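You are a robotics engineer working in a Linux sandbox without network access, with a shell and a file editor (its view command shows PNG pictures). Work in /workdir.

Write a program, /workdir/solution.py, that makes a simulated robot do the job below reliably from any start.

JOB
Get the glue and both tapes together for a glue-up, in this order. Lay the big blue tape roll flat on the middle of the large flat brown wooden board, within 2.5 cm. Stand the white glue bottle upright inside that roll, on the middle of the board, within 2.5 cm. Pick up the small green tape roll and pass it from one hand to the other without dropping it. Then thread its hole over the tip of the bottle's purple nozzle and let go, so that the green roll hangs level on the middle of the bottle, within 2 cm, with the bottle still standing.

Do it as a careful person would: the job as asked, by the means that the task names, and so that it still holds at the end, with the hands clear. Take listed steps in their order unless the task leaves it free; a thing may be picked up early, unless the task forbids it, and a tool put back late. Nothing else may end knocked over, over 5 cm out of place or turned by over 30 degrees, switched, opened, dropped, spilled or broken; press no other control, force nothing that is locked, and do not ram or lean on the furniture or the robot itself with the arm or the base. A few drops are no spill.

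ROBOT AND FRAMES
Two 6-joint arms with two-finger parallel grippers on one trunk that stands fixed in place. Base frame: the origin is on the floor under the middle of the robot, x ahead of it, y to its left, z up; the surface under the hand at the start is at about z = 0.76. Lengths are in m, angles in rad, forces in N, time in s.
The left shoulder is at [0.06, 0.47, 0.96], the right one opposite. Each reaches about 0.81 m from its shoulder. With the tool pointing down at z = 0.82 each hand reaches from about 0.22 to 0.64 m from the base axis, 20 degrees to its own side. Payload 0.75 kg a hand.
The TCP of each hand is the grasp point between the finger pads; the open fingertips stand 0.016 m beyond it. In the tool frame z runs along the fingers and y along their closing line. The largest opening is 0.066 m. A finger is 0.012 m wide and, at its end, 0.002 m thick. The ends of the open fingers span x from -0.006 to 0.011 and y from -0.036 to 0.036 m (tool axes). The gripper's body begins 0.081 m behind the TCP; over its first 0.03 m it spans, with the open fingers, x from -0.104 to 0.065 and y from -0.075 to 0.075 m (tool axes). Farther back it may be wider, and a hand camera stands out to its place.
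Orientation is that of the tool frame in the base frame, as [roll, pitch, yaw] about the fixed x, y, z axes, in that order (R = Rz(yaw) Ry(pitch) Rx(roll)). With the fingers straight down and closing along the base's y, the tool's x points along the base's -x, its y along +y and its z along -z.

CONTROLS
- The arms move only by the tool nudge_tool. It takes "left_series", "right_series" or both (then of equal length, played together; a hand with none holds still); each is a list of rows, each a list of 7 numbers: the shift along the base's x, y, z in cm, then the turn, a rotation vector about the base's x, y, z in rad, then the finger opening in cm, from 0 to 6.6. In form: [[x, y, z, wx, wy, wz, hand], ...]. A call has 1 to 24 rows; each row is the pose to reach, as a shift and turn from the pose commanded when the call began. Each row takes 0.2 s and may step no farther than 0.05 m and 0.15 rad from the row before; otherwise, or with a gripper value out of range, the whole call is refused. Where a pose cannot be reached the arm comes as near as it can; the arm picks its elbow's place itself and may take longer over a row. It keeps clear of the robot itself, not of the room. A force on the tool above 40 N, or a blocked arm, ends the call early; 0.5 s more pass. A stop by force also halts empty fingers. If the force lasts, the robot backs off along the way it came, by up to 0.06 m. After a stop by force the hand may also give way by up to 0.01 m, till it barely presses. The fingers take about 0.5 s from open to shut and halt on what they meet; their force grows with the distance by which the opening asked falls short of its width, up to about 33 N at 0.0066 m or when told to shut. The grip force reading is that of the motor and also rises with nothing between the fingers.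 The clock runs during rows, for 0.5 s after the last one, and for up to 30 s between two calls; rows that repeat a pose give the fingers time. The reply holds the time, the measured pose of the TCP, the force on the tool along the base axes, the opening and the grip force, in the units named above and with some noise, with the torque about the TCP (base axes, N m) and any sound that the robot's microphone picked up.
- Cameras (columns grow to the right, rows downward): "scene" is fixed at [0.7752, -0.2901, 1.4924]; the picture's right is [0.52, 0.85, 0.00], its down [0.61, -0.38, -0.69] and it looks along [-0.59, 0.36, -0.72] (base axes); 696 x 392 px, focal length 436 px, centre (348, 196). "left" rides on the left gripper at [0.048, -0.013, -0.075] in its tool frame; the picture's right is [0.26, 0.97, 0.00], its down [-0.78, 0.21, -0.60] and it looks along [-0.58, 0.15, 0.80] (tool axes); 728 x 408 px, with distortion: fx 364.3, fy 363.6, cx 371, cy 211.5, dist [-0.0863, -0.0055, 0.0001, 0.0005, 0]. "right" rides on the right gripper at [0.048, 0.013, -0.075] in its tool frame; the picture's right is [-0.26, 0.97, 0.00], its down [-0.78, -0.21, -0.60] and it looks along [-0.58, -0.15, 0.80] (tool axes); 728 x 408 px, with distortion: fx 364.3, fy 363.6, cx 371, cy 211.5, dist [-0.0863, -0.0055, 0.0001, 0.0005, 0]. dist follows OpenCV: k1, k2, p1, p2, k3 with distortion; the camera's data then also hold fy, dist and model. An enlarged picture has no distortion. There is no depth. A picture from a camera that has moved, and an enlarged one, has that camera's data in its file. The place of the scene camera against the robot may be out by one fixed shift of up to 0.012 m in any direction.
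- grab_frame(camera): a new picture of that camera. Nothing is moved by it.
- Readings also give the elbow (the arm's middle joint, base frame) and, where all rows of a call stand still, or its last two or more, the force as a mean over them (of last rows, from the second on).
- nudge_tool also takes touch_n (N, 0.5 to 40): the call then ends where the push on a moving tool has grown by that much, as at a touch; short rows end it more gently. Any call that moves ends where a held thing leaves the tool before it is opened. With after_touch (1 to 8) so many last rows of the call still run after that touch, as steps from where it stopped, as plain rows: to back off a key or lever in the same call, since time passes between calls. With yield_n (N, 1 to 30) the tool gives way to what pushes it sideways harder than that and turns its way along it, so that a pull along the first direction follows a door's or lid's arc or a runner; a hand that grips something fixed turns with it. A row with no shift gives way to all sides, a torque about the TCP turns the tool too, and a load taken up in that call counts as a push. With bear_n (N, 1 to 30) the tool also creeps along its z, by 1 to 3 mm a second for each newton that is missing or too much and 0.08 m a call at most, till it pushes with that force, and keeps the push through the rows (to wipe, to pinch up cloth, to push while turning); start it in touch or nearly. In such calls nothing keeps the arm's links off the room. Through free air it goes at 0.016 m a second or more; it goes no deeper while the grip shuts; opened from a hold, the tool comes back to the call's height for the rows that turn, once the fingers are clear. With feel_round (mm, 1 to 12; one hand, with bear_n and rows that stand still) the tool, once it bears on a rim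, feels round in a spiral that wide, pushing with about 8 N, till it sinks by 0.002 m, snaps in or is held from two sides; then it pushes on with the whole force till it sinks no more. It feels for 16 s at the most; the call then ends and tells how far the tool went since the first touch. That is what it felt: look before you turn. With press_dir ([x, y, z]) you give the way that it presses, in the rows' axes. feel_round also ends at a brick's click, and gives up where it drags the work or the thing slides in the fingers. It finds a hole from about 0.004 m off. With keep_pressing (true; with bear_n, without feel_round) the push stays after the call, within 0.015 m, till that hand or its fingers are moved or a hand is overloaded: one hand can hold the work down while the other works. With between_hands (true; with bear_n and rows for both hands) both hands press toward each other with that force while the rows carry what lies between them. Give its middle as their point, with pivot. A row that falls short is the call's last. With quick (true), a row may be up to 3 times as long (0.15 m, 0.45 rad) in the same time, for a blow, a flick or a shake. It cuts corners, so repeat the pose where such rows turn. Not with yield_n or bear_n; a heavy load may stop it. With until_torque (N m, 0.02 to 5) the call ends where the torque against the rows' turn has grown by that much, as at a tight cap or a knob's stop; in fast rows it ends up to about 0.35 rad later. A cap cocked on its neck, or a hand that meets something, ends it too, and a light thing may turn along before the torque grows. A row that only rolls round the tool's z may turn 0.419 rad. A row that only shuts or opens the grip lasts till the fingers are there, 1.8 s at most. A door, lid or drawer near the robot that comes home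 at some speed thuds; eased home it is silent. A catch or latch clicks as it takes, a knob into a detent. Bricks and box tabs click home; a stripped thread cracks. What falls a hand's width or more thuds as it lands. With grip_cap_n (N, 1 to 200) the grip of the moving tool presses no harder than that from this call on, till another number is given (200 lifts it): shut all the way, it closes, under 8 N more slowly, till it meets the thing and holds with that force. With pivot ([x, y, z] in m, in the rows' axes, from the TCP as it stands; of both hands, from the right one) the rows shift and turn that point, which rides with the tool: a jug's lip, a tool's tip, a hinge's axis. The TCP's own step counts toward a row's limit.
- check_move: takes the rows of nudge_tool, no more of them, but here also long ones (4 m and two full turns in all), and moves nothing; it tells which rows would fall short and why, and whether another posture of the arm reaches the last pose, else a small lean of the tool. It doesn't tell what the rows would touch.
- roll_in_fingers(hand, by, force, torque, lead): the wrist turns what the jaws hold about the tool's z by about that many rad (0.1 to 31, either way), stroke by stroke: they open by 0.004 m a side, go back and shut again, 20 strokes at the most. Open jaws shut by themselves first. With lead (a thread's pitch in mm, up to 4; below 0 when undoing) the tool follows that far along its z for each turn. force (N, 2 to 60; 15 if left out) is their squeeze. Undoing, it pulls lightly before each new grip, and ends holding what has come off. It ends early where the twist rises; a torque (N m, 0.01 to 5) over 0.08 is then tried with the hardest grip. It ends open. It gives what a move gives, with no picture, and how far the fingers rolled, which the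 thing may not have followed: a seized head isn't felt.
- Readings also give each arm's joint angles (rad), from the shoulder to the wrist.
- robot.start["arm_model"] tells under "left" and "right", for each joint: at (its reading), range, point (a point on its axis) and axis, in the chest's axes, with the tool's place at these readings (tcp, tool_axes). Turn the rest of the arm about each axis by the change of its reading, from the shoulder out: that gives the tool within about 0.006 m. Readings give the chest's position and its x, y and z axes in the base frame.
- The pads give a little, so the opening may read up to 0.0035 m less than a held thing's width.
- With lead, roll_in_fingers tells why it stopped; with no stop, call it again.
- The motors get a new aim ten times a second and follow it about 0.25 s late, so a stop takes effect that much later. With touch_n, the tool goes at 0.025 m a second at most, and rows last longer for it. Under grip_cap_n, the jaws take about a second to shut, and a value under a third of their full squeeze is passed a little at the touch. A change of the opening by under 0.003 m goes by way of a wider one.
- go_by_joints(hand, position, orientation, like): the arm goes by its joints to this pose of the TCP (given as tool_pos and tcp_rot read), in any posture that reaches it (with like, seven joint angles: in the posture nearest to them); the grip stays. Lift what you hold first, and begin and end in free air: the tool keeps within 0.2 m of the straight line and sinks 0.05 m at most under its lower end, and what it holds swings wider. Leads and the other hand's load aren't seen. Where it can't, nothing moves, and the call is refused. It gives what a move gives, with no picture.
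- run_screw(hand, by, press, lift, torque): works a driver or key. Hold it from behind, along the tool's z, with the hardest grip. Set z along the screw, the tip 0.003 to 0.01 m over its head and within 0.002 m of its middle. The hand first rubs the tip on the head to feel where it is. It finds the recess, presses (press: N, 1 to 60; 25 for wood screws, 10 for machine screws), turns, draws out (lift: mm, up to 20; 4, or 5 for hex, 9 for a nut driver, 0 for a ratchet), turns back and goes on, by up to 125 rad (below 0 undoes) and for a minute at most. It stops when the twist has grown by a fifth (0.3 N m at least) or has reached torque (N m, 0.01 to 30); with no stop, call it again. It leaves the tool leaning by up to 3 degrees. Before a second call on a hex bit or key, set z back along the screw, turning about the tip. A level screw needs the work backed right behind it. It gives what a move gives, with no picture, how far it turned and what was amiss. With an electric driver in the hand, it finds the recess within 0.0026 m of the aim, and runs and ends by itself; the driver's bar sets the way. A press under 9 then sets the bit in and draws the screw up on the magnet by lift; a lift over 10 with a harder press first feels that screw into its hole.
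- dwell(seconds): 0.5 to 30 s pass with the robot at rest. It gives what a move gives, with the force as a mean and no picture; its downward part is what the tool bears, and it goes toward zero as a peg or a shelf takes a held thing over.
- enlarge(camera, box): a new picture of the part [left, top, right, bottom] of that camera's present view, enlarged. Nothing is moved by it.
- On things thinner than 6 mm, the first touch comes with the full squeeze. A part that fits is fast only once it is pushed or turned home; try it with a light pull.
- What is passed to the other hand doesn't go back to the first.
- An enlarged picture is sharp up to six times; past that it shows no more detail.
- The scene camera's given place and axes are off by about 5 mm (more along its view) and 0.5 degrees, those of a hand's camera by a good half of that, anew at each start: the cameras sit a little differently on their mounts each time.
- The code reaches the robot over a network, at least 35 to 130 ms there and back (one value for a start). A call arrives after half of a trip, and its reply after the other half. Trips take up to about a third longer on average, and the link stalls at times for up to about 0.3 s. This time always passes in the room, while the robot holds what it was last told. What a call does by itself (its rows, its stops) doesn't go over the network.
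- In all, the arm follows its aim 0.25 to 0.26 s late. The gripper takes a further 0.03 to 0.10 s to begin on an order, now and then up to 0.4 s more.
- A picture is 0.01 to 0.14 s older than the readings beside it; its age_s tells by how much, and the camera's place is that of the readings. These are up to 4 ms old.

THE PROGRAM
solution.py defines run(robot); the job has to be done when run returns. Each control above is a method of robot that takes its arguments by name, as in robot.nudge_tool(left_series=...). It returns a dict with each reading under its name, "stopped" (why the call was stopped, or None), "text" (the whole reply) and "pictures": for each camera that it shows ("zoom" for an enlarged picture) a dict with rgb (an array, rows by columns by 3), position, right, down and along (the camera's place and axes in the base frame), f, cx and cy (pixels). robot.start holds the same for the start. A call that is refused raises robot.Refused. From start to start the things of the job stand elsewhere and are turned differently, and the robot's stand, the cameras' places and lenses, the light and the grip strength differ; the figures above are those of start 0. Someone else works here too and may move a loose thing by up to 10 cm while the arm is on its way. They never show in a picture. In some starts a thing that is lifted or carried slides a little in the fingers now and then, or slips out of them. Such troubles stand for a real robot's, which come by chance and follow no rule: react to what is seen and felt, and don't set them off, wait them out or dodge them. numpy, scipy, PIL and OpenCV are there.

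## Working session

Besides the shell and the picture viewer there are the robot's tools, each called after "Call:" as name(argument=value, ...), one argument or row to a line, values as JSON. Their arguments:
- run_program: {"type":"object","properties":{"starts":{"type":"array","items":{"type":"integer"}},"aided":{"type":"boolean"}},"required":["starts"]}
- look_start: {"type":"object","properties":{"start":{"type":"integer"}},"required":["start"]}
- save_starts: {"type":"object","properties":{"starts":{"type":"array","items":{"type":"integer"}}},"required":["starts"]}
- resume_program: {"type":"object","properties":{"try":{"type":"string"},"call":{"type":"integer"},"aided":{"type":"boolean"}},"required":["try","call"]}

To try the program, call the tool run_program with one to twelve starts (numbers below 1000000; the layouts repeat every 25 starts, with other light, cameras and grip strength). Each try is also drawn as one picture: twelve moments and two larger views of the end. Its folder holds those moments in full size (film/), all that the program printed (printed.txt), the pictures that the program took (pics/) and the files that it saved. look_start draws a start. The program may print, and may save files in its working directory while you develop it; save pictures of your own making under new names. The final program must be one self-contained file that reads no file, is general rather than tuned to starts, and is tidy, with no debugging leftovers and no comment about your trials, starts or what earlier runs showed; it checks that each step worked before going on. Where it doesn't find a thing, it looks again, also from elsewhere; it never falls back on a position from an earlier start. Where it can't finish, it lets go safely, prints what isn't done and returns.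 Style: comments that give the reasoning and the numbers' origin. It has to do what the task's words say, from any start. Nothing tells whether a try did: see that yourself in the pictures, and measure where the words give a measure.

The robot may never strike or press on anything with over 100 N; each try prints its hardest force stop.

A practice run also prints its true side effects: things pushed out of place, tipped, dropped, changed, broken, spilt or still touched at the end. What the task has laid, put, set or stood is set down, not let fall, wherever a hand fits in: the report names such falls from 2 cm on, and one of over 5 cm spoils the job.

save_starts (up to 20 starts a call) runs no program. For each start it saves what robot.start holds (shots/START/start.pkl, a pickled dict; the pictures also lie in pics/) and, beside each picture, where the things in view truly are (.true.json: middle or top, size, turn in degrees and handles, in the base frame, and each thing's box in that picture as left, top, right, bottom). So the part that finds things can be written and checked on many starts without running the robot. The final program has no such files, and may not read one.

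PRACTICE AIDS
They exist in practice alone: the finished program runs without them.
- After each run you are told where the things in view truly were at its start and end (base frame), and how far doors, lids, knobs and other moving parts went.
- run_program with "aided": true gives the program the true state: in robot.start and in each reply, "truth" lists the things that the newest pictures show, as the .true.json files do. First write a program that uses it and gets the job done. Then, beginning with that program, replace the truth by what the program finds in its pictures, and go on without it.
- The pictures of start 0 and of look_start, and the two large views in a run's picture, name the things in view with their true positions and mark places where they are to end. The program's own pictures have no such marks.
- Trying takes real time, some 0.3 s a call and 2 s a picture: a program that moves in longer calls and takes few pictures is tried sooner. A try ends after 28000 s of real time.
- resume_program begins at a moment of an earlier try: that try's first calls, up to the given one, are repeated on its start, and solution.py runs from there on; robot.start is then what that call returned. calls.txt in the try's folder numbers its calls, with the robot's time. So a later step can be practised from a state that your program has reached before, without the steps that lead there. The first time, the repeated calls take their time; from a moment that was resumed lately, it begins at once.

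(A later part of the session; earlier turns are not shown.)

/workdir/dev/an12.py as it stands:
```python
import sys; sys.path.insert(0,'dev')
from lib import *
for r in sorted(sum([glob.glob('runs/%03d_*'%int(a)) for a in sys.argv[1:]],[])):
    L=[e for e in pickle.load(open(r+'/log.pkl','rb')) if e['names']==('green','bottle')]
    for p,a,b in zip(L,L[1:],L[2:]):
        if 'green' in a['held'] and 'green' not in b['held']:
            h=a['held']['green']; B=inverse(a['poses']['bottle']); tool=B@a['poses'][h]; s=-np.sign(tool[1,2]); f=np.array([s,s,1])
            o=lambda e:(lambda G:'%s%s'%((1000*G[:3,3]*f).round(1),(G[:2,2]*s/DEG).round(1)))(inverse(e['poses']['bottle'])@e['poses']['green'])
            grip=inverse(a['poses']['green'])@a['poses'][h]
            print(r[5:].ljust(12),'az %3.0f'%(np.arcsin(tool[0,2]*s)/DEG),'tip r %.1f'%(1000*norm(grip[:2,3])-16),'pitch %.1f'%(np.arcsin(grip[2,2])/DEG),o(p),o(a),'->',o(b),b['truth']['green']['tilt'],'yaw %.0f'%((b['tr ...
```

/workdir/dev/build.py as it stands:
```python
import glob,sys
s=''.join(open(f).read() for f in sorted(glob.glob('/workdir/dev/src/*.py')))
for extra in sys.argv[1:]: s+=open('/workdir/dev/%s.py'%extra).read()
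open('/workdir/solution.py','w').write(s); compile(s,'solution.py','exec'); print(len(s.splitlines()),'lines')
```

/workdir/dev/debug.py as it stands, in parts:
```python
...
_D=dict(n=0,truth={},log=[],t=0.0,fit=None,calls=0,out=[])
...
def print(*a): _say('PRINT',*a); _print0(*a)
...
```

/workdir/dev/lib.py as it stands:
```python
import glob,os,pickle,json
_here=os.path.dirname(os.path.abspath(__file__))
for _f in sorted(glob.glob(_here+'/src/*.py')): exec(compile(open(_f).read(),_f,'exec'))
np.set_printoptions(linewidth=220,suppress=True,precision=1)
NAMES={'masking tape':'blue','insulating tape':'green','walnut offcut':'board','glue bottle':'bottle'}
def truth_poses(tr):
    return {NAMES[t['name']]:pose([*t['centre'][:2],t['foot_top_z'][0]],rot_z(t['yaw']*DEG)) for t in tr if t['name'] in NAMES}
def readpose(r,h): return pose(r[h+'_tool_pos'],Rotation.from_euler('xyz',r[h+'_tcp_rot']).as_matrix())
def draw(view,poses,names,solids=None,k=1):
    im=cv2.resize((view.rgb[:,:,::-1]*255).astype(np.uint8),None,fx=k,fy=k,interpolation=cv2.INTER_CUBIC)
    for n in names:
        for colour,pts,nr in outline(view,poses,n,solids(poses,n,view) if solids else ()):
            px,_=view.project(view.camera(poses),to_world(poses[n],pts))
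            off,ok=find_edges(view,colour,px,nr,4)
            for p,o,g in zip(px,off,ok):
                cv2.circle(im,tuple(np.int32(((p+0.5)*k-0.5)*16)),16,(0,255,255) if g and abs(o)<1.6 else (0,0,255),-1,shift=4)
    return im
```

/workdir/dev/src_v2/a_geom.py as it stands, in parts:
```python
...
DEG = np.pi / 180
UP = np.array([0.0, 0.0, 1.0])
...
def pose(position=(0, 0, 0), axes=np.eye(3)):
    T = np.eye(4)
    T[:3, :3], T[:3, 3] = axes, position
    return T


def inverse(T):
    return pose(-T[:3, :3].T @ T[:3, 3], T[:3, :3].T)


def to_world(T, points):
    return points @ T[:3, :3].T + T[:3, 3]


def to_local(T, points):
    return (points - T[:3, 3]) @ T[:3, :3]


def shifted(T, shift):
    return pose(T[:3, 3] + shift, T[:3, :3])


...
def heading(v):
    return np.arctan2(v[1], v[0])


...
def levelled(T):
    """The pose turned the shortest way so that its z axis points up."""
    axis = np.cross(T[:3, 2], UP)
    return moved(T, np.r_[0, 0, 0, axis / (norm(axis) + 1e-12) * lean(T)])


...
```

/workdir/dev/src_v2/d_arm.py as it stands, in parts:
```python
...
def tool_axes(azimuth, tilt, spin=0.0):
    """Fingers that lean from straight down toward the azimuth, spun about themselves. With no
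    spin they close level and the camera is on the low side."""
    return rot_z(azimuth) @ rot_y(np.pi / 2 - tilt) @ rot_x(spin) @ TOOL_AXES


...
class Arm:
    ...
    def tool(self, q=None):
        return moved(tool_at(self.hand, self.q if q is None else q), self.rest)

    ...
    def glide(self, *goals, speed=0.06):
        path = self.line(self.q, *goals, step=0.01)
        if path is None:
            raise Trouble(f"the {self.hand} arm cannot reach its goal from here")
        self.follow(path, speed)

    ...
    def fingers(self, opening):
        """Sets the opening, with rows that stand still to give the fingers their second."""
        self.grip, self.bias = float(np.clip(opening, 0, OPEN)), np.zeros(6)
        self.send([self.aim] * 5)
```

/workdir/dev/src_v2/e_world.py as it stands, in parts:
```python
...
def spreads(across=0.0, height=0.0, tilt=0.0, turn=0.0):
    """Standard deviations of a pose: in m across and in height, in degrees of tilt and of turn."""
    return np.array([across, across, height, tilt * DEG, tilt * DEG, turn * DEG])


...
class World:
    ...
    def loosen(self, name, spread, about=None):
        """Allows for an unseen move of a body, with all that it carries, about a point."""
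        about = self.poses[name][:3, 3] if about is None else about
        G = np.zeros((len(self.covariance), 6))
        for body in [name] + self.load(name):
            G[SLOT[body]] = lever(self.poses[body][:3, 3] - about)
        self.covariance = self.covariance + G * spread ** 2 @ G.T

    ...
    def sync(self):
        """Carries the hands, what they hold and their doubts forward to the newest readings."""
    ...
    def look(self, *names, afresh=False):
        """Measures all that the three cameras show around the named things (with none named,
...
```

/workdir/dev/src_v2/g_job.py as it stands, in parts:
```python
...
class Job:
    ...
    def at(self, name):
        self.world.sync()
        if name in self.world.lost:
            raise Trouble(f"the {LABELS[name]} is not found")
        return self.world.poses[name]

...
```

```bash
cd /workdir; cat dev/src/g_job.py; cat dev/debug.py dev/mkres.py dev/x2.py
```

```text
# ---------------------------------------------------------------------------------------------
# The job. Each round looks at how things stand and does the first step that is not done, so a
# thing that was moved, slid or fell is dealt with like any other state.
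# ---------------------------------------------------------------------------------------------

ROUNDS = 14             # the job takes four; the rest are for troubles
STEPS = {"blue": "the blue roll does not lie flat on the middle of the board",
         "bottle": "the glue bottle does not stand inside the blue roll",
         "green": "the green roll does not hang level on the bottle"}
# Heights over the goal at which a thing is lined up anew, and how closely (m). The first is clear
# of what it goes on or in; the bottle has 5 mm of play in the blue roll, the cap 3 mm in the green.
DESCENTS = {"blue": ((0.05, 0.005), (0.01, 0.004)),
            "bottle": ((0.05, 0.004), (0.032, 0.002), (0.01, 0.003)),
            "green": ((OVER_NOZZLE, 0.003), (0.036, 0.0012), (0.012, 0.002), (0.004, 0.002))}
# Spots on the robot's own plate: flat, free and within reach of both arms.
PARKING = {"blue": np.array([0.05, 0.13, PLATE_Z]), "bottle": np.array([0.05, -0.12, PLATE_Z]),
           "green": np.array([0.05, 0.0, PLATE_Z])}


def any_way(thing, tool):
    """For a thing that may face any way at its goal."""
    return 0.0


def underhand(tool):
    """Whether the fingers close up and down, so that one of them is under what they hold."""
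    return abs(tool[2, 1]) > 0.7


class Job:
    def __init__(self, robot):
        self.world = World(robot)
        self.arms, self.planner = self.world.arms, Planner(self.world)
        self.receiver = None                # the arm to which the green roll has been passed

    def at(self, name):
        self.world.sync()
        if name in self.world.lost:
            raise Trouble(f"the {LABELS[name]} is not found")
        return self.world.poses[name]

    def site(self, name, height=0.0):
        """Where a thing's underside is to go, or the point at a height over that."""
        if name == "green":
            return to_world(self.at("bottle"), UP * (GREEN_SEAT + height))
        top = to_world(self.at("board"), UP * Board.height) + UP * height
        return top if name == "blue" else np.r_[self.at("blue")[:2, 3], top[2]]

    def done(self, name):
        """Whether a step holds: within 2 cm (the job allows 2.5, or 2 for the green roll) and 5 degrees."""
        if name in self.world.held or self.world.lost & {name, "board", "bottle" if name == "green" else "blue"}:
            return False
        T = self.at(name)
        miss = T[:3, 3] - self.site("green" if name == "green" else "blue")
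        return (norm(miss[:2]) < (0.01 if name == "green" else 0.02) and abs(miss[2]) < 0.008 and lean(T) < 5 * DEG
                and norm((T[:3, 3] - self.site(name))[:2]) < 0.02 and (name != "green" or self.receiver is not None))

    # ----- Moves -----

    def travel(self, arm, goals):
        """Brings an arm, with its load, to the first of the postures to which there is a clear way."""
        self.world.sync()
        arm.sweep(self.planner.way(arm, goals), 0.15 if self.world.load(arm.hand) else 0.22)

    def watch(self, arm, site, busy):
        """Puts an idle arm out of the other's way, to serve as a third camera."""
        if arm.grip < OPEN and not self.world.load(arm.hand):
            arm.fingers(OPEN)
        self.travel(arm, self.planner.perches(arm, site, busy))

    def line_up(self, arm, goal, names, tolerance):
        """Moves the tool to goal(), looks, and corrects until it is there."""
        for _ in range(4):
            arm.glide(goal())
            self.world.look(*names)
            miss = move_between(arm.tool(), goal())
            if norm(miss[:3]) > 0.025:
                raise Trouble("something has moved")
            if norm(miss[:3]) < tolerance and norm(miss[3:]) < 2 * DEG:
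                return
        if norm(miss[:3]) > tolerance + 0.003:
            raise Trouble(f"the {arm.hand} hand does not get to its place")

    def back_off(self, arm):
        """Takes a hand out of close quarters: up with a load or from above, else along its fingers."""
        T, loaded = arm.tool(), bool(self.world.load(arm.hand))
        near = shifted(T, 0.04 * (UP if loaded or T[2, 2] < -0.65 else -T[:3, 2]))
        far = shifted(near, 0.05 * (UP if loaded else -T[:3, 2]))
        path = arm.line(arm.q, near, far, step=0.01) or arm.line(arm.q, near, step=0.01)
        if path:
            arm.follow(path, 0.05)

    # ----- Taking and putting -----

    def take(self, arm, name, grasp, start):
        """Goes to the first station of a grasp, closes in on the thing and grips it."""
        planned = self.at(name)
        if arm.grip < OPEN:
            arm.fingers(OPEN)
        self.travel(arm, [start])
        self.world.look(name, afresh=True)
        if norm((self.at(name) - planned)[:3, 3]) > 0.035:
            raise Trouble(f"the {LABELS[name]} has been moved")
        # The thing may have been turned too; the hand keeps to the side that it has come from.
        grasp = grasp.turned(heading(self.at(name)[:3, :2].T @ planned[:3, 0]))
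        self.line_up(arm, lambda: grasp.stations(self.at(name))[1], [name], grasp.play)
        if grasp.opening < OPEN:
            arm.fingers(grasp.opening)
        self.line_up(arm, lambda: grasp.stations(self.at(name))[2], [name], 0.003)
        arm.fingers(0)
        self.world.sync()
        # The pads give up to 3.5 mm, and flat pads bridge the curve of a roll's hole.
        if not -0.005 < arm.width - grasp.width < 0.006:
            raise Trouble(f"the fingers did not close on the {LABELS[name]}")
        self.world.loosen(name, spreads(0.003, 0.002, 3, 5))
        self.world.held[name] = arm.hand

    def fetch(self, arm, name, grasp, start, end, site):
        """Picks a thing up, with the other arm watching the site that it will go to."""
        self.watch(self.arms[OTHER[arm.hand]], site, [arm.q] + start + end)
        self.take(arm, name, grasp, start[0])
        arm.glide(shifted(arm.tool(), UP * (OVER_NOZZLE if underhand(arm.tool()) else 0.055)))
        self.world.look(name)

    def carry(self, arm, name, foot, site, hover, awkward):
        """Brings a thing over a site. `foot` is the frame on the thing that is to come level on it.
        Gives the tool's goal as a function of where the foot shall be."""
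        def goal(point):
            T = self.at(name) @ foot
            return pose(point, levelled(T)[:3, :3]) @ inverse(T) @ arm.tool()

        def cost(option):
            tool = arm.tool(option[1][-1])
            return option[0] + 0.3 * np.abs(option[1][0] - arm.q).sum() + awkward(tool @ inverse(grip), tool)

        grip = inverse(self.at(name) @ foot) @ arm.tool()
        self.travel(arm, [chain[0] for _, chain in sorted(self.planner.placings(arm, name, grip, site, hover), key=cost)[:12]])
        return goal

    def set_down(self, arm, name, site, around, awkward):
        """Carries a thing to site(0), lowering it in stages to site(height), and lets go."""
        self.world.look(afresh=True)
        planned = site(0)
        goal = self.carry(arm, name, np.eye(4), planned, DESCENTS[name][0][0], awkward)
        self.world.look(name, around, afresh=True)
        if norm(site(0) - planned) > 0.03:
            raise Trouble(f"the {LABELS[around]} has been moved")
        for height, tolerance in DESCENTS[name]:
            self.line_up(arm, lambda: goal(site(height)), [name, around], tolerance)
        arm.glide(goal(site(-0.0015)), speed=0.02)      # a little too low, so that it bears for sure, and lightly
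        self.world.look(name, around)
        if self.at(name)[2, 3] > site(0.005)[2]:
            raise Trouble(f"the {LABELS[name]} does not go all the way down")
        self.let_go(arm, name)
        self.world.look(name, around)

    def park(self, arm, name):
        """Puts a thing down on the robot's plate. This must work even if it cannot be seen."""
        foot, grip = np.eye(4), inverse(self.at(name)) @ arm.tool()
        if underhand(grip):                 # slanted by 40 degrees, its far edge touches before the hand does
            foot = pose(grip[:3, 2] * SHAPES[name].radius, rot(40 * DEG * np.cross(grip[:3, 2], UP)))
        goal = self.carry(arm, name, foot, PARKING[name], 0.05, any_way)
        for height in (0.03, 0.01, -0.002):
            with suppress(Trouble):
                self.world.look(name)
            arm.glide(goal(PARKING[name] + UP * height), speed=0.03)
        self.let_go(arm, name)

    def let_go(self, arm, name):
        self.world.sync()
        arm.fingers(arm.width + (0.008 if underhand(arm.tool()) else 0.022))
        self.world.held.pop(name, None)
        self.world.loosen(name, spreads(0.003, 0.003, 4, 5))
        self.back_off(arm)

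    # ----- The steps -----

    def stack(self, name, grasps, around, awkward=any_way):
        for other in set(self.world.held) - {name}:
            self.park(self.arms[self.world.held[other]], other)
        if name not in self.world.held:
            self.at(name)
            arm, *plan = self.planner.transfer(name, list(grasps), self.site(name), DESCENTS[name][0][0],
                                               self.arms.values(), awkward)
            self.fetch(arm, name, *plan, self.site(name, 0.03))
        self.set_down(self.arms[self.world.held[name]], name, lambda height: self.site(name, height), around, awkward)

    def lay_blue(self):
        self.stack("blue", wall_grasps(SHAPES["blue"]), "board")

    def stand_bottle(self):
        """The bottle is stood with a broad face toward the hand that will bring the green roll."""
        seat, ways = self.site("bottle", GREEN_SEAT), []
        with suppress(Trouble):
            self.at("green")
            ways = self.planner.threadings(self.receiver or self.planner.passing(seat)[-1], seat)[:24]
        self.stack("bottle", cap_grasps(SHAPES["bottle"]), "blue",
                   lambda bottle, _: min([cost + askew(bottle, tool) for cost, tool in ways], default=0))

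    def hang_green(self):
        if "green" not in self.world.held:
            self.pick_green()
        arm = self.arms[self.world.held["green"]]
        if self.receiver is None:
            other = self.arms[OTHER[arm.hand]]
            mine, theirs = (min([cost for cost, _ in self.planner.threadings(a, self.site("green"))], default=np.inf)
                            for a in (arm, other))
            if theirs > mine + RELAY_COST:
                self.watch(other, PARKING["green"], [arm.q])
                self.park(arm, "green")
                return
            self.hand_over(arm, other)
        self.thread(self.receiver)

    def pick_green(self):
        """Once passed, the roll stays with the receiver: if it hangs askew or has slipped out, that
        hand takes it again, with a grasp that leaves the hole free."""
        roll, T, seat = SHAPES["green"], self.at("green"), self.site("green")
        if self.receiver is None:
            arm, grasp, start, _ = self.planner.passing(seat)
            end = []
        else:
            grasps = face_grasps(roll, 0.005) if norm(T[:3, 3] - seat) < 0.03 else rim_grasps(roll)
            arm, grasp, start, end = self.planner.transfer("green", list(grasps), seat, OVER_NOZZLE, [self.receiver],
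                                                           lambda _, tool: askew(self.at("bottle"), tool))
        self.fetch(arm, "green", grasp, start, end, T[:3, 3])

    def hand_over(self, giver, taker):
        offer, chain, grasp = self.planner.meeting(giver, taker, self.site("green"))
        self.travel(giver, [offer])
        self.world.look("green")
        start = min(taker.postures(grasp.stations(self.at("green"))[0]) or chain[:1], key=lambda q: np.abs(q - chain[0]).sum())
        self.take(taker, "green", grasp, start)
        self.receiver = taker
        giver.fingers(giver.width + 0.014)
        self.back_off(giver)
        self.world.look("green")

    def thread(self, arm):
        """The roll rests on the two narrow sides of the bottle's shoulder and would rock toward a
        broad one until it met the cap. Drawn 2.5 mm that way at the last, it meets the cap at
        once and stays level."""
        def site(height):
            across = self.at("bottle")[:3, 1]
            return self.site("green", height) - 0.0025 * np.sign(arm.tool()[:3, 2] @ across) * across * (height < 0.01)

        def awkward(_, tool):
            return askew(self.at("bottle"), tool)

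        placings = self.planner.placings(arm, "green", inverse(self.at("green")) @ arm.tool(), site(0), OVER_NOZZLE)
        placings.sort(key=lambda option: option[0] + awkward(None, arm.tool(option[1][-1])))
        self.watch(self.arms[OTHER[arm.hand]], site(0), [arm.q] + [q for _, chain in placings[:2] for q in chain])
        self.set_down(arm, "green", site, "bottle", awkward)

    # ----- The rounds -----

    def survey(self):
        """Looks at everything. What is not found is sought from other places, around where it
        was last or where the others are, or else where the scene camera points."""
        world = self.world
        if world.things():
            world.look(afresh=True)
        if world.search_lost():
            return
        eye, along = world.poses["scene"][:3, 3], world.poses["scene"][:3, 2]
        known = [name for name in SHAPES if name in world.lost and name in world.poses] or world.things()
        places = [world.poses[name][:3, 3] for name in known] or [eye + along * (BENCH_Z - eye[2]) / along[2]]
        middle = np.r_[np.mean(places, 0)[:2], BENCH_Z]
        for site in [middle, *(middle + oval(0.22, 0.22, 0, count=4))]:
            for arm in self.arms.values():
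                with suppress(Trouble):
                    self.watch(arm, site, [self.arms[OTHER[arm.hand]].q])
            if world.search_lost():
                return

    def recover(self):
        """Lets things settle, and takes the hands out of close quarters, an empty one first."""
        for arm in self.arms.values():
            with suppress(Trouble):
                arm.call(self.world.robot.dwell, arm.aim, seconds=1.0)
        self.world.note_drops()
        for arm in sorted(self.arms.values(), key=lambda arm: len(self.world.load(arm.hand))):
            with suppress(Trouble):
                if arm.grip == 0 and not self.world.load(arm.hand):
                    arm.fingers(arm.width + 0.01)
                if self.planner.gap(arm, arm.q) < 0.025:
                    self.back_off(arm)

    def run(self):
        steps = {"blue": self.lay_blue, "bottle": self.stand_bottle, "green": self.hang_green}
        self.world.calibrate_mounts()
        for _ in range(ROUNDS):
            try:
                self.survey()
                left = [step for name, step in steps.items() if not self.done(name)]
                if not left:
                    break
                left[0]()
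            except Trouble as trouble:
                print("Trying again:", trouble)
                self.recover()
        for name, hand in list(self.world.held.items()):
            try:
                self.park(self.arms[hand], name)
            except Trouble as trouble:
                print(f"The {LABELS[name]} could not be put down: {trouble}")
        undone = [text for name, text in STEPS.items() if not self.done(name)]
        print("Not done: " + "; ".join(undone) + "." if undone else "The job is done.")


def run(robot):
    Job(robot).run()


# ---- development hooks (not part of the final program) ----
import pickle as _pickle, time as _time, traceback as _tb
_NAMES={'masking tape':'blue','insulating tape':'green','walnut offcut':'board','glue bottle':'bottle'}
_D=dict(n=0,truth={},log=[],t=0.0,fit=None,calls=0,out=[])
np.set_printoptions(linewidth=250,suppress=True,precision=1)
def _say(*a): _D['out'].append(' '.join(map(str,a)))
class _Spy:
    def __init__(s,r): s._r=r; s.start=r.start; s.Refused=r.Refused
    def __getattr__(s,k):
        def f(**a):
            _D['calls']+=1; r=getattr(s._r,k)(**a); _D['t']=r.get('t',_D['t'])
            for t in r.get('truth') or []:
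                if t['name'] in _NAMES: _D['truth'][_NAMES[t['name']]]=t
            if r.get('stopped'): _say('   STOP',k,r['stopped'],'|',r['text'][:300])
            if 'sound' in r and r['sound']: _say('   SOUND',r['sound'])
            return r
        return f
_fit0=fit
def fit(e,c,views,names,solids):
    out=_fit0(e,c,views,names,solids); _D['fit']=(views,names,solids,out,e); _dump(); return out
def _dump():
    views,names,solids,(poses,cov,support),e=_D['fit']; _D['n']+=1; ims=[]
    for v in views:
        im=np.uint8(255*v.rgb[:,:,::-1]**0.8).copy()
        for n in names:
            for colour,pts,nr in outline(v,poses,n,solids(poses,v,n)):
                px,_=v.project(v.camera(poses),to_world(poses[n],pts)); off,ok=find_edges(v,colour,px,nr,4)
                for p,o,g in zip(px,off,ok): cv2.circle(im,tuple(np.int32(p*16)),16,(0,255,255) if g and abs(o)<1.6 else (0,0,255),-1,shift=4)
        cv2.putText(im,'%d %s'%(_D['n'],v.carrier),(5,22),0,0.7,(0,255,0),2); c=np.zeros((409,728,3),np.uint8); k=min(728/im.shape[1],409/im.shape[0],1)
        if k<1: im=cv2.resize(im,None,fx=k,fy=k)
        c[:im.shape[0],:im.shape[1]]=im[:409,:728]; ims.append(c)
    while len(ims)<3: ims.append(np.zeros((409,728,3),np.uint8))
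    cv2.imwrite('look%03d.jpg'%_D['n'],np.hstack(ims),[1,85])
_look0=World.look
def _look(self,*names,**k):
    _D['truth']={}; before={h:a.tool() for h,a in self.arms.items()}
    try: return _look0(self,*names,**k)
    finally:
        names=names or tuple(self.things()); sup=_D['fit'][3][2]; s=' '.join('%s.%s=%d/%d'%(v.carrier[0],n[:3],*x) for (v,n),x in sup.items() if n in names)
        err={}
        for n,t in _D['truth'].items():
            if n in self.poses: err[n]=1000*(to_world(self.poses[n],UP*SHAPES[n].height/2)-t['centre'])
        ref=err.get(names[-1] if len(names)>1 else 'board',np.zeros(3))
        es=' '.join('%s%s lean %.1f/%s'%(n[:3],(err[n]-ref).round(1),lean(self.poses[n])/DEG,_D['truth'][n]['tilt']) for n in names[:1] if n in err)
        hs=' '.join('%s%s'%(h[0],(move_between(before[h],a.tool())*[1e3,1e3,1e3,57.3,57.3,57.3]).round(1)) for h,a in self.arms.items() if norm(move_between(before[h],a.tool()))>0.004)
        gs=' '.join('grip%s w%.1f'%((1000*to_local(self.poses[n],self.poses[h][:3,3])).round(0),1000*self.arms[h].width) for n,h in self.held.items() if n in self.poses)
        if names[0]=='green' and 'bottle' in names and 'green' in self.poses and 'bottle' in self.poses:
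            G=inverse(self.poses['bottle'])@self.poses['green']; gs+=' seat%s tip%s'%((1000*to_world(G,UP*0.0095)-[0,0,9.5]).round(1),(G[:2,2]/DEG).round(1))
        _say('  look',_D['n'],'c%d t%.0f'%(_D['calls'],_D['t']),s,'|',es,'|',hs,'|',gs)
        _D['log'].append(dict(n=_D['n'],names=names,poses=dict(self.poses),cov=self.covariance.copy(),read={h:a.read for h,a in self.arms.items()},width={h:a.width for h,a in self.arms.items()},held=dict(self.held),truth=dict(_D['truth']),mounts=dict(self.mounts),before=before,calls=_D['calls'],synced=dict(self.synced),world=dict(lost=set(self.lost)),receiver=getattr(_D['job'].receiver,'hand',None),lenses={c:{k:(v if k!='rgb' else v.shape) for k,v in l.items()} for c,l in self.lenses.items()},arms={h:{k:np.copy(v) for k,v in a.__dict__.items() if k not in('robot','hand')} for h,a in self.arms.items()}))
World.look=_look
def _trace(cls,name,show):
    f0=getattr(cls,name)
    def f(self,*a,**k):
        _say(name,show(self,*a,**k),'c%d'%_D['calls']); return f0(self,*a,**k)
    setattr(cls,name,f)
_trace(Job,'take',lambda s,arm,name,g,st:'%s %s tilt %.0f q%s'%(arm.hand,name,np.arccos(-(s.world.poses[name]@g.tool)[2,2])/DEG,st.round(2).tolist()))
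_trace(Job,'park',lambda s,arm,name:'%s %s'%(arm.hand,name))
_trace(Job,'watch',lambda s,arm,*a:arm.hand)
_trace(Job,'set_down',lambda s,arm,name,*a:'%s %s'%(arm.hand,name))
_trace(Job,'let_go',lambda s,arm,name:'%s %s q%s'%(arm.hand,name,arm.q.round(2).tolist()))
_trace(Job,'hand_over',lambda s,*a:'')
_trace(World,'search',lambda s,name,*a,**k:name)
_glide0=Arm.glide
def _glide(self,*g,**k):
    _glide0(self,*g,**k); m=move_between(g[-1],self.tool())
    if norm(m[:3])>0.002: _say('   glide miss',(1000*m).round(1))
Arm.glide=_glide
_jump0=Arm.jump
def _jump(self,aim):
    a=self.read.copy(); same=aim is self.aim
    try: _jump0(self,aim)
    except Trouble as e: _say('   JUMP FAIL',e); raise
    if same and np.abs(self.read-a).max()>0.003: _say('   anchor',self.hand,(1000*(self.read-a)).round(0),'bias',(1000*self.bias).round(0))
Arm.jump=_jump
_lj0=World.loosen_joints
def _lj(self,hand,share):
    if share>1: _say('   doubt',hand)
    _lj0(self,hand,share)
World.loosen_joints=_lj
_print0=print
def print(*a): _say('PRINT',*a); _print0(*a)
_init0=Job.__init__
def _init(self,r): _D['job']=self; _init0(self,r)
Job.__init__=_init
_run0=run
def run(robot):
    t=_time.time()
    try: _run0(_Spy(robot))
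    except Exception: print(_tb.format_exc()[-700:])
    _print0('looks',_D['n'],'calls',_D['calls'],'real %.0f'%(_time.time()-t))
    open('trace.txt','w').write('\n'.join(_D['out'])+'\n'); _pickle.dump(_D['log'],open('log.pkl','wb'))
"python3 dev/mkres.py RUN LOOK file.py : solution.py that restores the state after that look and runs go(job) of file.py"
import sys,pickle,base64,zlib,os
run,n,f=sys.argv[1],int(sys.argv[2]),sys.argv[3]
e=[e for e in pickle.load(open(f'/workdir/runs/{run}/log.pkl','rb')) if e['n']==n][0]
os.system('python3 /workdir/dev/build.py debug')
blob=base64.b64encode(zlib.compress(pickle.dumps(e))).decode()
open('/workdir/solution.py','a').write('''
import base64,zlib
def _run0(robot):
    e=_pickle.loads(zlib.decompress(base64.b64decode("%s")))
    w=World.__new__(World); w.robot=robot; w.poses=e['poses']; w.covariance=e['cov']; w.held=e['held']; w.mounts=e['mounts']; w.synced=e['synced']
    w.lenses={c:dict(l,rgb=np.zeros(l['rgb'])) for c,l in e['lenses'].items()}; w.arms={}
    for h,d in e['arms'].items():
        a=w.arms[h]=Arm.__new__(Arm); a.__dict__.update({k:(v if v.ndim else v.item()) for k,v in d.items()}); a.robot=robot; a.hand=h
    w.__dict__.update(e.get('world',{}))
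    W0=World; globals()['World']=lambda r:w; j=Job(robot); globals()['World']=W0; j.receiver=w.arms.get(e.get('receiver')); _D['calls']=e['calls']; _D['n']=e['n']
    go(j)
'''%blob+open(f).read())
print('resume',run,'call',e['calls'])
def go(j):
    w=j.world; arm=j.arms['left']; rng=np.random.default_rng(1)
    side=np.sign((inverse(w.poses['bottle'])@arm.tool())[1,3])
    def goal(z,pull=0,az=None):
        T=j.at('green'); B=j.at('bottle'); L=levelled(T)[:3,:3]; grip=inverse(T)@arm.tool()
        if az is not None: L=rot_z(heading(side*B[:3,1])+az-heading(L@grip[:3,3]))@L
        return pose(to_world(B,np.array([0,side*pull,z])),L)@grip
    def show():
        w.loosen('bottle',spreads(0,0,0.5,0)); w.look('green','bottle'); G=inverse(w.poses['bottle'])@w.poses['green']; return '%s%s'%((1000*G[:3,3]*[1,side,1]).round(1),(G[:2,2]*[1,side]/DEG).round(1))
    for k in range(14):
        az=rng.uniform(-25,45)*DEG*1; pull=(0.0035,0.002)[k%2]
        try: arm.glide(goal(0.133,0,az),speed=0.04)
        except Trouble: az=np.nan
        show(); arm.glide(goal(0.125,pull),speed=0.02); show()
        arm.glide(goal(0.1195,pull),speed=0.02); a=show()
        w.sync(); arm.fingers(arm.width+0.008); del w.held['green']; w.loosen('green',spreads(.002,.002,3,3)); b=show()
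        T=arm.tool(); arm.glide(shifted(T,-0.025*T[:3,2]),speed=0.03); w.loosen('green',spreads(.002,.002,3,3)); c=show()
        print('az %.0f pull %.1f yaw %.0f'%(az/DEG,pull*1000,(_D['truth']['green']['yaw']-_D['truth']['bottle']['yaw'])%360),a,b,c,_D['truth']['green']['tilt'])
        arm.fingers(0.029); B=j.at('bottle'); a1=heading(side*B[:3,1])+rng.uniform(-15,25)*DEG; spin=np.pi/2*np.sign(T[2,1])*np.sign(tool_axes(0,np.pi/2,np.pi/2)[2,1])
        def g(out):
            R=tool_axes(a1+np.pi,np.pi/2,spin); return pose(to_world(j.at('green'),UP*0.0095)-(0.036+out)*R[:,2]-0.002*R[:,0],R)
        arm.glide(g(0.02)); show(); arm.glide(g(0),speed=0.03); arm.fingers(0); w.sync(); w.loosen('green',spreads(.002,.002,4,3)); w.held['green']='left'
        arm.glide(shifted(arm.tool(),UP*0.012),speed=0.03); show()
```

```bash
cd /workdir; python3 dev/an12.py 17 18; cat dev/summ.py; cat dev/ed.py; ls runs
```

```text
017_start1   az   2 tip r 17.4 pitch 2.3 [ -1.1   2.5 124.6][ 0.  -0.3] [  0.3   2.4 121.6][-0.1 -0.3] -> [  0.5   0.5 120. ][2.3 0.8] 3 yaw 245
017_start7   az   1 tip r 19.6 pitch 0.2 [ -0.6   2.7 125.5][ 0.3 -0.3] [ -0.3   1.5 120.8][0.1 0. ] -> [ -0.4   0.9 120.3][0.2 2.4] 2 yaw 107
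018_start10  az  -2 tip r 20.6 pitch -0.0 [ -0.1   2.  125.3][ 0.1 -0.2] [  0.4   2.5 121.4][ 0.2 -0. ] -> [  0.1   0.9 119.8][-0.1  5. ] 5 yaw 343
018_start10  az  -1 tip r 19.6 pitch -1.5 [  0.    1.7 125. ][-0.1 -0.1] [  0.3   1.4 120.6][ 0.2 -0.2] -> [  0.2   1.  119.7][0.2 5.1] 5 yaw 343
018_start10  az  -1 tip r 19.6 pitch -1.4 [ -0.2   2.8 125.6][ 0.2 -0.1] [  0.1   1.8 120.9][0.1 0. ] -> [  0.2   0.3 119.8][0.5 0.1] 1 yaw 352
018_start12  az  -2 tip r 21.8 pitch -0.3 [  0.1   2.5 125.1][ 0.3 -0.1] [ -0.1   2.  121.4][0.3 0.2] -> [ -0.    0.6 120.3][-0.4  2.8] 3 yaw 137
018_start13  az   1 tip r 18.5 pitch -0.7 [ -1.2   2.6 125.5][-0.  -0.1] [ -0.1   1.1 120.7][-0.4 -0. ] -> [ -0.1   0.8 120. ][-0.8  3.8] 4 yaw 27
018_start14  az   1 tip r 18.9 pitch 0.3 [ -0.7   2.7 123.3][ 0.2 -0.2] [ -0.1   1.9 121.2][0.1 0.3] -> [  0.2   0.7 120.1][-0.1  3.9] 4 yaw 175
018_start15  az  -3 tip r 16.4 pitch -0.4 [  0.2   2.1 124.4][0.1 0.4] [  0.    2.3 121.2][-0.2  0.2] -> [  0.2   0.6 119.9][0.1 5.9] 6 yaw 161
018_start15  az   1 tip r 19.5 pitch -0.5 [  1.2   1.8 125.8][0.2 0.4] [ -0.2   0.5 120.3][-0.1  0.1] -> [  0.    0.6 119.9][-0.3 -0.6] 0 yaw 164
018_start16  az   2 tip r 21.0 pitch 0.3 [ -0.    2.8 123.8][ 0.3 -0.5] [  0.3   0.1 120.2][ 0.3 -0.1] -> [  0.2   0.3 120. ][0.6 0.5] 1 yaw 230
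018_start17  az  -0 tip r 17.5 pitch -0.2 [ -0.6   2.3 123.2][ 0.4 -0.4] [  0.4   0.9 121. ][0.1 0.4] -> [  0.3   0.7 120.1][0.2 5.3] 5 yaw 85
018_start17  az   0 tip r 18.0 pitch 1.7 [  0.1   2.4 124.3][0.2 0. ] [  0.3   2.3 121.6][0.3 0.1] -> [  0.4   0.9 120.2][0.4 3.5] 4 yaw 75
018_start18  az  -1 tip r 21.5 pitch 0.4 [ -0.3   2.9 124.9][ 0.5 -0.1] [  0.4   1.6 120.9][0. 0.] -> [  0.3   0.7 119.7][0.2 4.3] 4 yaw 326
018_start2   az   0 tip r 22.4 pitch -0.6 [ -0.5   2.1 125.7][-0.2  0.1] [ -0.1   1.2 120.7][0.1 0.2] -> [  0.    0.5 120.2][0.2 2.8] 3 yaw 243
018_start6   az  -2 tip r 18.4 pitch -0.2 [  0.1   1.  124.7][-0.1  0.1] [  0.2   1.8 121.1][-0.2  0.3] -> [  0.    0.5 119.9][0.  2.3] 2 yaw 246
018_start8   az   0 tip r 19.8 pitch 0.2 [  1.2   2.  124.7][-0. -0.] [  0.2   2.  121.3][-0.2  0. ] -> [  0.2   1.  120.2][-0.1  5. ] 5 yaw 314
018_start9   az  -1 tip r 17.5 pitch -0.4 [ -1.3   1.9 125.9][ 0.2 -0.3] [  0.1   2.  120.9][ 0.3 -0.1] -> [  0.2   1.  119.9][-0.   4.7] 5 yaw 178
import sys,glob,re,pickle,numpy as np
for r in sorted(glob.glob('/workdir/runs/%03d_*'%int(sys.argv[1])),key=lambda r:int(r.split('start')[1])):
    try: L=open(r+'/trace.txt').read().splitlines()
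    except: print(r,'no trace'); continue
    ev=[];n=0;big=0
    for l in L[4:]:
        m=re.match(r'  look (\d+)',l)
        if m:
            n=int(m[1])
            for v in re.findall(r' [lr]\[([^\]]*)\]',l):
                v=np.array(v.split(),float)
                if np.linalg.norm(v[:3])>9 or np.linalg.norm(v[3:])>2.2: ev.append('%d:corr%.0f/%.1f'%(n,np.linalg.norm(v[:3]),np.linalg.norm(v[3:])))
        elif re.match(r'\s*(PRINT|STOP|SOUND|doubt|search|JUMP|park)',l): ev.append('%d:%s'%(n,l.strip().split('|')[0][:110].replace('PRINT ','').replace('Trying again: ','!')))
        elif l.startswith('take'): w=l.split(); ev.append('%s%s%s'%(w[1][0].upper(),w[2][:3],w[4]))
        elif 'glide miss' in l:
            v=np.array(l.split('[')[1].strip(']').split(),float)
            if np.linalg.norm(v[:3])>6: ev.append('%d:miss%.0f'%(n,np.linalg.norm(v[:3])))
    seat=[l for l in L if 'seat[' in l]
    print(r.split('/')[-1],'n=%d'%n,' '.join(ev),'||',re.search(r'lean \S+',seat[-1])[0] if seat and 'lean' in seat[-1] else '',seat[-1].split('|')[-1] if seat else '')
def sub(f,a,b):
    p='/workdir/dev/src/'+f; s=open(p).read(); assert s.count(a)==1,(f,s.count(a),a); open(p,'w').write(s.replace(a,b))
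def between(f,a,b,new):
    "replaces from marker a up to (not including) marker b; b None = end"
    p='/workdir/dev/src/'+f; s=open(p).read(); assert s.count(a)==1,(f,s.count(a),a); i=s.index(a); j=len(s) if b is None else s.index(b,i); open(p,'w').write(s[:i]+new+s[j:])
003_start1
004_start1
005_start0
006_start11
006_start4
007_start4
008_start0
009_start0
010_start1
010_start3
010_start4
010_start5
011_start3
012_start3
013_start3
014_start3
015_start0
016_start1
016_start2
016_start4
016_start7
017_start1
017_start7
018_start10
018_start12
018_start13
018_start14
018_start15
018_start16
018_start17
018_start18
018_start2
018_start6
018_start8
018_start9
```

```bash
cd /workdir; for r in 011 012 013 014; do echo == $r; cut -c1-200 runs/${r}_start3/printed.txt | head -20; done; cat dev/x1.py | head -30; cat dev/an12.py; tail -32 runs/018_start8/trace.txt | cut -c1-260
```

```text
== 011
125 [ -1.5   0.7 124.5] [ 0.2 -0.3] true tilt 0 0
118 [  0.1  -0.6 120.1] [0.3 0.4] true tilt 0 0
open [  0.1  -0.4 120.1] [ 0.5 -5.5] true tilt 6 0
out [  0.1  -0.4 120. ] [ 0.5 -4.5] true tilt 5 0
20 s [  0.1  -0.1 119.4] [ 0.7 -4.8] true tilt 5 0
looks 45 calls 210 real 54
== 012
126 [ -0.1  -2.7 125.5] [0.2 0. ] true tilt 0 0
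119 [  0.3  -2.3 121.7] [0.4 1.5] true tilt 0 1
open [  0.2  -0.6 120.2] [ 1.1 -6.6] true tilt 8 2
out [  0.2  -0.6 119.9] [ 0.9 -5.5] true tilt 6 0
20 s [  0.2  -0.5 119.4] [ 0.9 -5.4] true tilt 6 0
50 s [  0.3  -0.3 119.2] [ 0.6 -5.6] true tilt 6 0
looks 46 calls 214 real 76
== 013
126 [  0.1   2.6 125.7] [ 0.1 -0.4] true tilt 0 0
119 [ -0.2   2.2 121.7] [ 0.  -0.9] true tilt 0 1
open [ -0.2   0.7 120. ] [-0.6  2.2] true tilt 2 0
out [ -0.1   0.8 120.1] [-0.7  0.5] true tilt 1 0
20 s [ -0.1   1.1 119.5] [-0.8  0.3] true tilt 1 0
50 s [ -0.1   1.1 119.5] [-0.7  0.3] true tilt 1 0
looks 46 calls 214 real 75
== 014
az 11 pull 3.5 yaw 81 [  0.1   2.6 121.3][ 0.5 -0.2] [  0.3   0.6 119.7][0.1 3.6] [  0.3   0.6 119.8][0.1 2.2] 2
az -15 pull 2.0 yaw 47 [ -0.    2.1 121.3][0.2 0.1] [ -0.1   0.8 120. ][0.1 4.6] [ -0.1   1.  120.1][-0.2  3.1] 3
az -3 pull 3.5 yaw 25 [  0.1   1.8 121.1][ 0.2 -0.5] [  0.1   0.6 119.8][-0.3  4.2] [  0.1   0.5 119.8][-0.5  2.3] 2
az nan pull 2.0 yaw 24 [  0.2   1.6 120.8][0.6 0. ] [  0.2   0.4 119.8][0.5 4.5] [  0.2   0.4 119.9][0.4 2.7] 2
az 13 pull 3.5 yaw 41 [  0.3   2.2 121.2][-0.   0.1] [  0.3   0.7 119.7][0.3 4.7] [  0.3   0.8 119.8][0.2 3.4] 3
az nan pull 2.0 yaw 42 [  0.1   1.1 120.5][0.4 0.2] [  0.    0.6 120.1][0.1 1.5] [  0.1   0.7 120.1][0.  1.4] 1
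az -2 pull 3.5 yaw 38 [  0.2   1.9 121.4][-0.2 -0.6] [  0.1   0.3 119.8][0.1 1.7] [  0.1   0.3 119.9][0.1 1.9] 2
az -4 pull 2.0 yaw 24 [  0.2   1.4 120.7][0.6 0.3] [  0.1   0.4 119.8][-0.2  4.4] [  0.1   0.5 119.8][-0.3  3.6] 3
az -16 pull 3.5 yaw 12 [  0.1   2.  121.6][ 0.1 -0.7] [  0.1   0.7 120. ][0.3 3.8] [  0.1   0.8 120.1][0.2 3.2] 3
az -11 pull 2.0 yaw 5 [  0.    1.3 120.7][ 0.3 -0.1] [ -0.    0.6 119.9][0.4 4.7] [  0.    0.5 120. ][-0.1  2. ] 2
az nan pull 3.5 yaw 6 [  0.3   2.  121.3][ 0.3 -0. ] [  0.1   0.6 119.9][0.4 4.3] [  0.1   0.5 119.9][0.3 3. ] 3
az 9 pull 2.0 yaw 21 [  0.1   2.3 121. ][0.  0.8] [  0.2   0.6 119.7][0.1 4.4] [  0.2   0.7 119.7][0.  4.4] 4
n.py", line 1455, in run
    try: _run0(_Spy(robot))
         ~~~~~^^^^^^^^^^^^^
  File "solution.py", line 1469, in _run0
    go(j)
    ~~^^^
  File "solution.py", line 1491, in go
    arm.glide(g(0.02)); show(); arm.glide(g(0),speed=0.03); arm.fingers(0); w.sync(); w.loosen('green',spreads(.002,.002,4,3)); w.held['green']='left'
def go(j):
    w=j.world; arm=j.arms['left']; DY=0.0035
    def goal(z,dx=0,dy=0):
        T=j.at('green'); return pose(to_world(j.at('bottle'),np.array([dx,dy,z])),levelled(T)[:3,:3])@inverse(T)@arm.tool()
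    def show(tag):
        w.loosen('bottle',spreads(0,0,0.5,0)); w.look('green','bottle'); G=inverse(w.poses['bottle'])@w.poses['green']; print(tag,1000*G[:3,3],G[:2,2]/DEG,'true tilt',_D['truth']['green']['tilt'],_D['truth']['bottle']['tilt'])
    arm.glide(goal(0.126,0,DY),speed=0.02); show('126')
    arm.glide(goal(0.1195,0,DY),speed=0.02); show('119')
    w.sync(); arm.fingers(arm.width+0.007); del w.held['green']; w.loosen('green',spreads(.002,.002,3,3)); show('open')
    T=arm.tool(); arm.glide(shifted(T,-0.03*T[:3,2]),speed=0.03); w.loosen('green',spreads(.002,.002,3,3)); show('out')
    w.robot.dwell(seconds=20); w.loosen('green',spreads(.002,.002,3,3)); show('20 s')
    w.robot.dwell(seconds=30); w.loosen('green',spreads(.002,.002,3,3)); show('50 s')
import sys; sys.path.insert(0,'dev')
from lib import *
for r in sorted(sum([glob.glob('runs/%03d_*'%int(a)) for a in sys.argv[1:]],[])):
    L=[e for e in pickle.load(open(r+'/log.pkl','rb')) if e['names']==('green','bottle')]
    for p,a,b in zip(L,L[1:],L[2:]):
        if 'green' in a['held'] and 'green' not in b['held']:
            h=a['held']['green']; B=inverse(a['poses']['bottle']); tool=B@a['poses'][h]; s=-np.sign(tool[1,2]); f=np.array([s,s,1])
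            o=lambda e:(lambda G:'%s%s'%((1000*G[:3,3]*f).round(1),(G[:2,2]*s/DEG).round(1)))(inverse(e['poses']['bottle'])@e['poses']['green'])
            grip=inverse(a['poses']['green'])@a['poses'][h]
            print(r[5:].ljust(12),'az %3.0f'%(np.arcsin(tool[0,2]*s)/DEG),'tip r %.1f'%(1000*norm(grip[:2,3])-16),'pitch %.1f'%(np.arcsin(grip[2,2])/DEG),o(p),o(a),'->',o(b),b['truth']['green']['tilt'],'yaw %.0f'%((b['truth']['green']['yaw']-b['truth']['bottle']['yaw'])%360))
take right green tilt 0 q[0.69, -0.1, 2.33, 0.0, 0.91, 0.11] c156
   anchor right [-0. -2. -3.  0.  3.  0.] bias [-2. -1.  1.  5. -1. -3.]
  look 37 c161 t138 s.gre=239/247 l.gre=84/150 r.gre=257/258 | gre[-1.4  2.4  1. ] lean 0.1/0 |  | 
   glide miss [ 0.1 -1.5  1.7  1.9  0.1  4.6]
  look 38 c165 t141 s.gre=111/114 l.gre=72/139 r.gre=236/236 | gre[-1.4  2.5  1. ] lean 0.1/0 |  | 
   doubt left
  look 40 c170 t145 s.gre=43/45 l.gre=43/106 r.gre=195/195 | gre[-1.4  2.6  1. ] lean 0.1/0 |  | 
  look 41 c175 t150 s.gre=33/35 l.gre=158/191 r.gre=165/165 | gre[-1.3  1.9 -0. ] lean 0.3/0 |  | grip[ 14. -19.  21.] w13.9
hand_over  c175
  look 42 c182 t165 s.gre=170/171 l.gre=133/143 r.gre=166/166 | gre[-0.9  1.9  0. ] lean 1.3/1 | l[ 0.9 -0.6 -0.1 -0.2  0.1 -0.1] r[-1.  -1.  -0.4  0.5 -0.6 -0. ] | grip[ 14. -19.  21.] w13.7
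take left green tilt 89 q[0.9, 0.7, 1.68, -1.1, -1.12, -0.93] c182
   anchor left [  4. -11.   8.  -4.  -4.   0.] bias [ 2. -0.  2. -4. -1.  0.]
  look 43 c191 t182 s.gre=171/171 l.gre=82/83 r.gre=166/166 | gre[-1.5  1.5  0.6] lean 1.2/1 | l[-2.8  2.6  1.7 -0.3 -0.1 -0.3] | grip[ 14. -19.  22.] w13.7
   glide miss [-2.   1.1 -2.6 12.4  3.5 -3.2]
  look 44 c195 t186 s.gre=171/171 l.gre=61/71 r.gre=166/166 | gre[-1.7  1.6  0.4] lean 1.2/1 | l[ 1.9 -0.1  0.6  0.1 -0.  -0.3] | grip[ 14. -19.  22.] w13.7
  look 45 c200 t190 s.gre=159/159 l.gre=63/72 r.gre=133/133 | gre[-1.6  1.6  0.3] lean 1.2/1 |  | grip[ 14. -19.  22.] w13.7
  look 46 c206 t198 s.gre=235/238 l.gre=58/65 r.gre=221/233 | gre[-0.8  1.4  0.3] lean 1.1/1 | r[-0.3 -1.   1.  -0.2 -0.  -0. ] | grip[ -7. -38.   9.] w18.3
watch right c206
set_down left green c210
  look 47 c213 t209 s.blu=146/148 s.gre=90/96 s.boa=88/97 s.bot=79/107 l.gre=58/65 r.blu=87/94 r.gre=78/89 r.boa=54/68 r.bot=58/86 | blu[-0.3  0.3 -0.3] lean 0.2/0 | r[ 0.5  1.2  2.  -0.6  0.4  0. ] | grip[ -7. -37.   9.] w18.3
   anchor left [ 2.  5. -4.  1.  0.  0.] bias [0. 0. 0. 0. 0. 0.]
  look 48 c218 t217 s.gre=178/192 s.bot=109/150 l.gre=54/66 l.bot=171/180 r.gre=57/119 r.bot=66/100 | gre[-0.5  0.4 -0.9] lean 0.6/1 |  | grip[ -6. -35.   9.] w18.5 seat[  0.4  -4.1 191.6] tip[0.5 0.1]
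   glide miss [ 0.4  0.8 -2.2  1.9  5.1  1.4]
  look 49 c222 t220 s.gre=185/197 s.bot=101/146 l.gre=54/66 l.bot=164/176 r.gre=57/121 r.bot=65/101 | gre[ 0.2  0.5 -0.8] lean 0.3/0 |  | grip[ -7. -35.   9.] w18.5 seat[ -0.4  -0.3 189.7] tip[-0.2  0.3]
  look 50 c226 t223 s.gre=198/204 s.bot=79/120 l.gre=56/65 l.bot=65/71 r.gre=90/140 r.bot=52/81 | gre[-0.7  0.3 -0.9] lean 0.2/0 |  | grip[ -7. -35.   9.] w18.5 seat[  0.4  -0.6 156.6] tip[0.1 0. ]
  look 51 c230 t226 s.gre=195/201 s.bot=87/127 l.gre=60/64 l.bot=33/63 r.gre=100/125 r.bot=36/66 | gre[-0.1  0.4 -0.1] lean 0.1/0 |  | grip[ -7. -35.   9.] w18.5 seat[ -0.2  -0.4 133.4] tip[0.  0.1]
  look 52 c234 t229 s.gre=186/193 s.bot=82/129 l.gre=61/65 l.bot=44/57 r.gre=96/114 r.bot=45/69 | gre[-0.   0.3 -0.8] lean 0.1/0 |  | grip[ -8. -35.   9.] w18.5 seat[ -1.2  -2.  124.7] tip[0. 0.]
  look 53 c238 t232 s.gre=188/194 s.bot=83/133 l.gre=62/66 l.bot=44/65 r.gre=88/107 r.bot=49/71 | gre[ 0.1 -0.3 -0.2] lean 0.3/0 |  | grip[ -8. -35.   9.] w18.5 seat[ -0.1  -2.  121.3] tip[ 0.2 -0. ]
let_go left green q[0.5, 0.62, 1.97, -0.61, -1.1, -1.28] c238
  look 54 c243 t238 s.gre=195/200 s.bot=82/130 l.gre=130/140 l.bot=66/106 r.gre=98/115 r.bot=50/70 | gre[ 0.2  0.6 -0.3] lean 5.0/5 | l[ 0.1  0.2  0.3  0.3 -0.1  0.2] |  seat[ -0.2  -1.8 120.2] tip[ 0.1 -5. ]
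  look 55 c246 t238 s.blu=178/179 s.gre=137/142 s.boa=85/92 s.bot=60/100 l.blu=103/106 l.gre=110/121 l.boa=23/27 l.bot=67/107 r.blu=149/167 r.gre=73/83 r.boa=78/99 r.bot=36/56 | blu[-0.4  0.3 -0.4] lean 0.2/0 |  | 
PRINT The job is done.
```

```bash
cd /workdir; cat > dev/x4.py <<'EOF'
def go(j):
    w=j.world; arm=j.receiver; hand=arm.hand; rng=np.random.default_rng(1)
    side=np.sign((inverse(w.poses['bottle'])@arm.tool())[1,3])
    def goal(z,pull=0):
        T=j.at('green'); B=j.at('bottle'); L=levelled(T)[:3,:3]; grip=inverse(T)@arm.tool()
        return pose(to_world(B,np.array([0,side*pull,z])),L)@grip
    def show():
        w.look('green','bottle'); G=inverse(w.poses['bottle'])@w.poses['green']; return '%s%s'%((1000*G[:3,3]*[side,side,1]).round(1),(G[:2,2]*side/DEG).round(1))
    def hz(): return 1000*to_local(w.poses['bottle'],arm.tool()[:3,3])[2]
    for pull,z,op in [(p,z,o) for o in (0.008,0.004) for p in (0,-0.0015) for z in (0.1195,0.1205,0.1215,0.123)]+[(0,0.121,0.008)]*4:
        arm.glide(goal(0.125,pull),speed=0.03); show()
        arm.glide(goal(z,pull),speed=0.02); a=show(); h0=hz()
        w.sync(); arm.fingers(arm.width+op); del w.held['green']; w.loosen('green',spreads(.002,.002,3,3)); b=show(); h1=hz(); wd=arm.width
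        T=arm.tool(); arm.glide(shifted(T,-0.025*T[:3,2]),speed=0.03); w.loosen('green',spreads(.002,.002,3,3)); c=show()
        print('pull %.1f z %.1f op %.0f w %.1f hz %.1f %.1f %.1f'%(pull*1000,z*1000,op*1000,wd*1000,h0,h1,hz()),a,b,c,_D['truth']['green']['tilt'])
        arm.fingers(0.029); B=j.at('bottle'); a1=heading(side*B[:3,1])+rng.uniform(-5,5)*DEG; spin=np.pi/2*np.sign(T[2,1])*np.sign(tool_axes(0,np.pi/2,np.pi/2)[2,1])
        def g(out):
            R=tool_axes(a1+np.pi,np.pi/2,spin); return pose(to_world(j.at('green'),UP*0.0095)-(0.036+out)*R[:,2]-0.002*R[:,0],R)
        arm.glide(g(0.02)); show(); arm.glide(g(0),speed=0.03); arm.fingers(0); w.sync(); w.loosen('green',spreads(.002,.002,4,3)); w.held['green']=hand
        arm.glide(shifted(arm.tool(),UP*0.012),speed=0.03); show()
EOF
python3 dev/mkres.py 018_start8 51 dev/x4.py
```

```text
1721 lines
resume 018_start8 call 230
```

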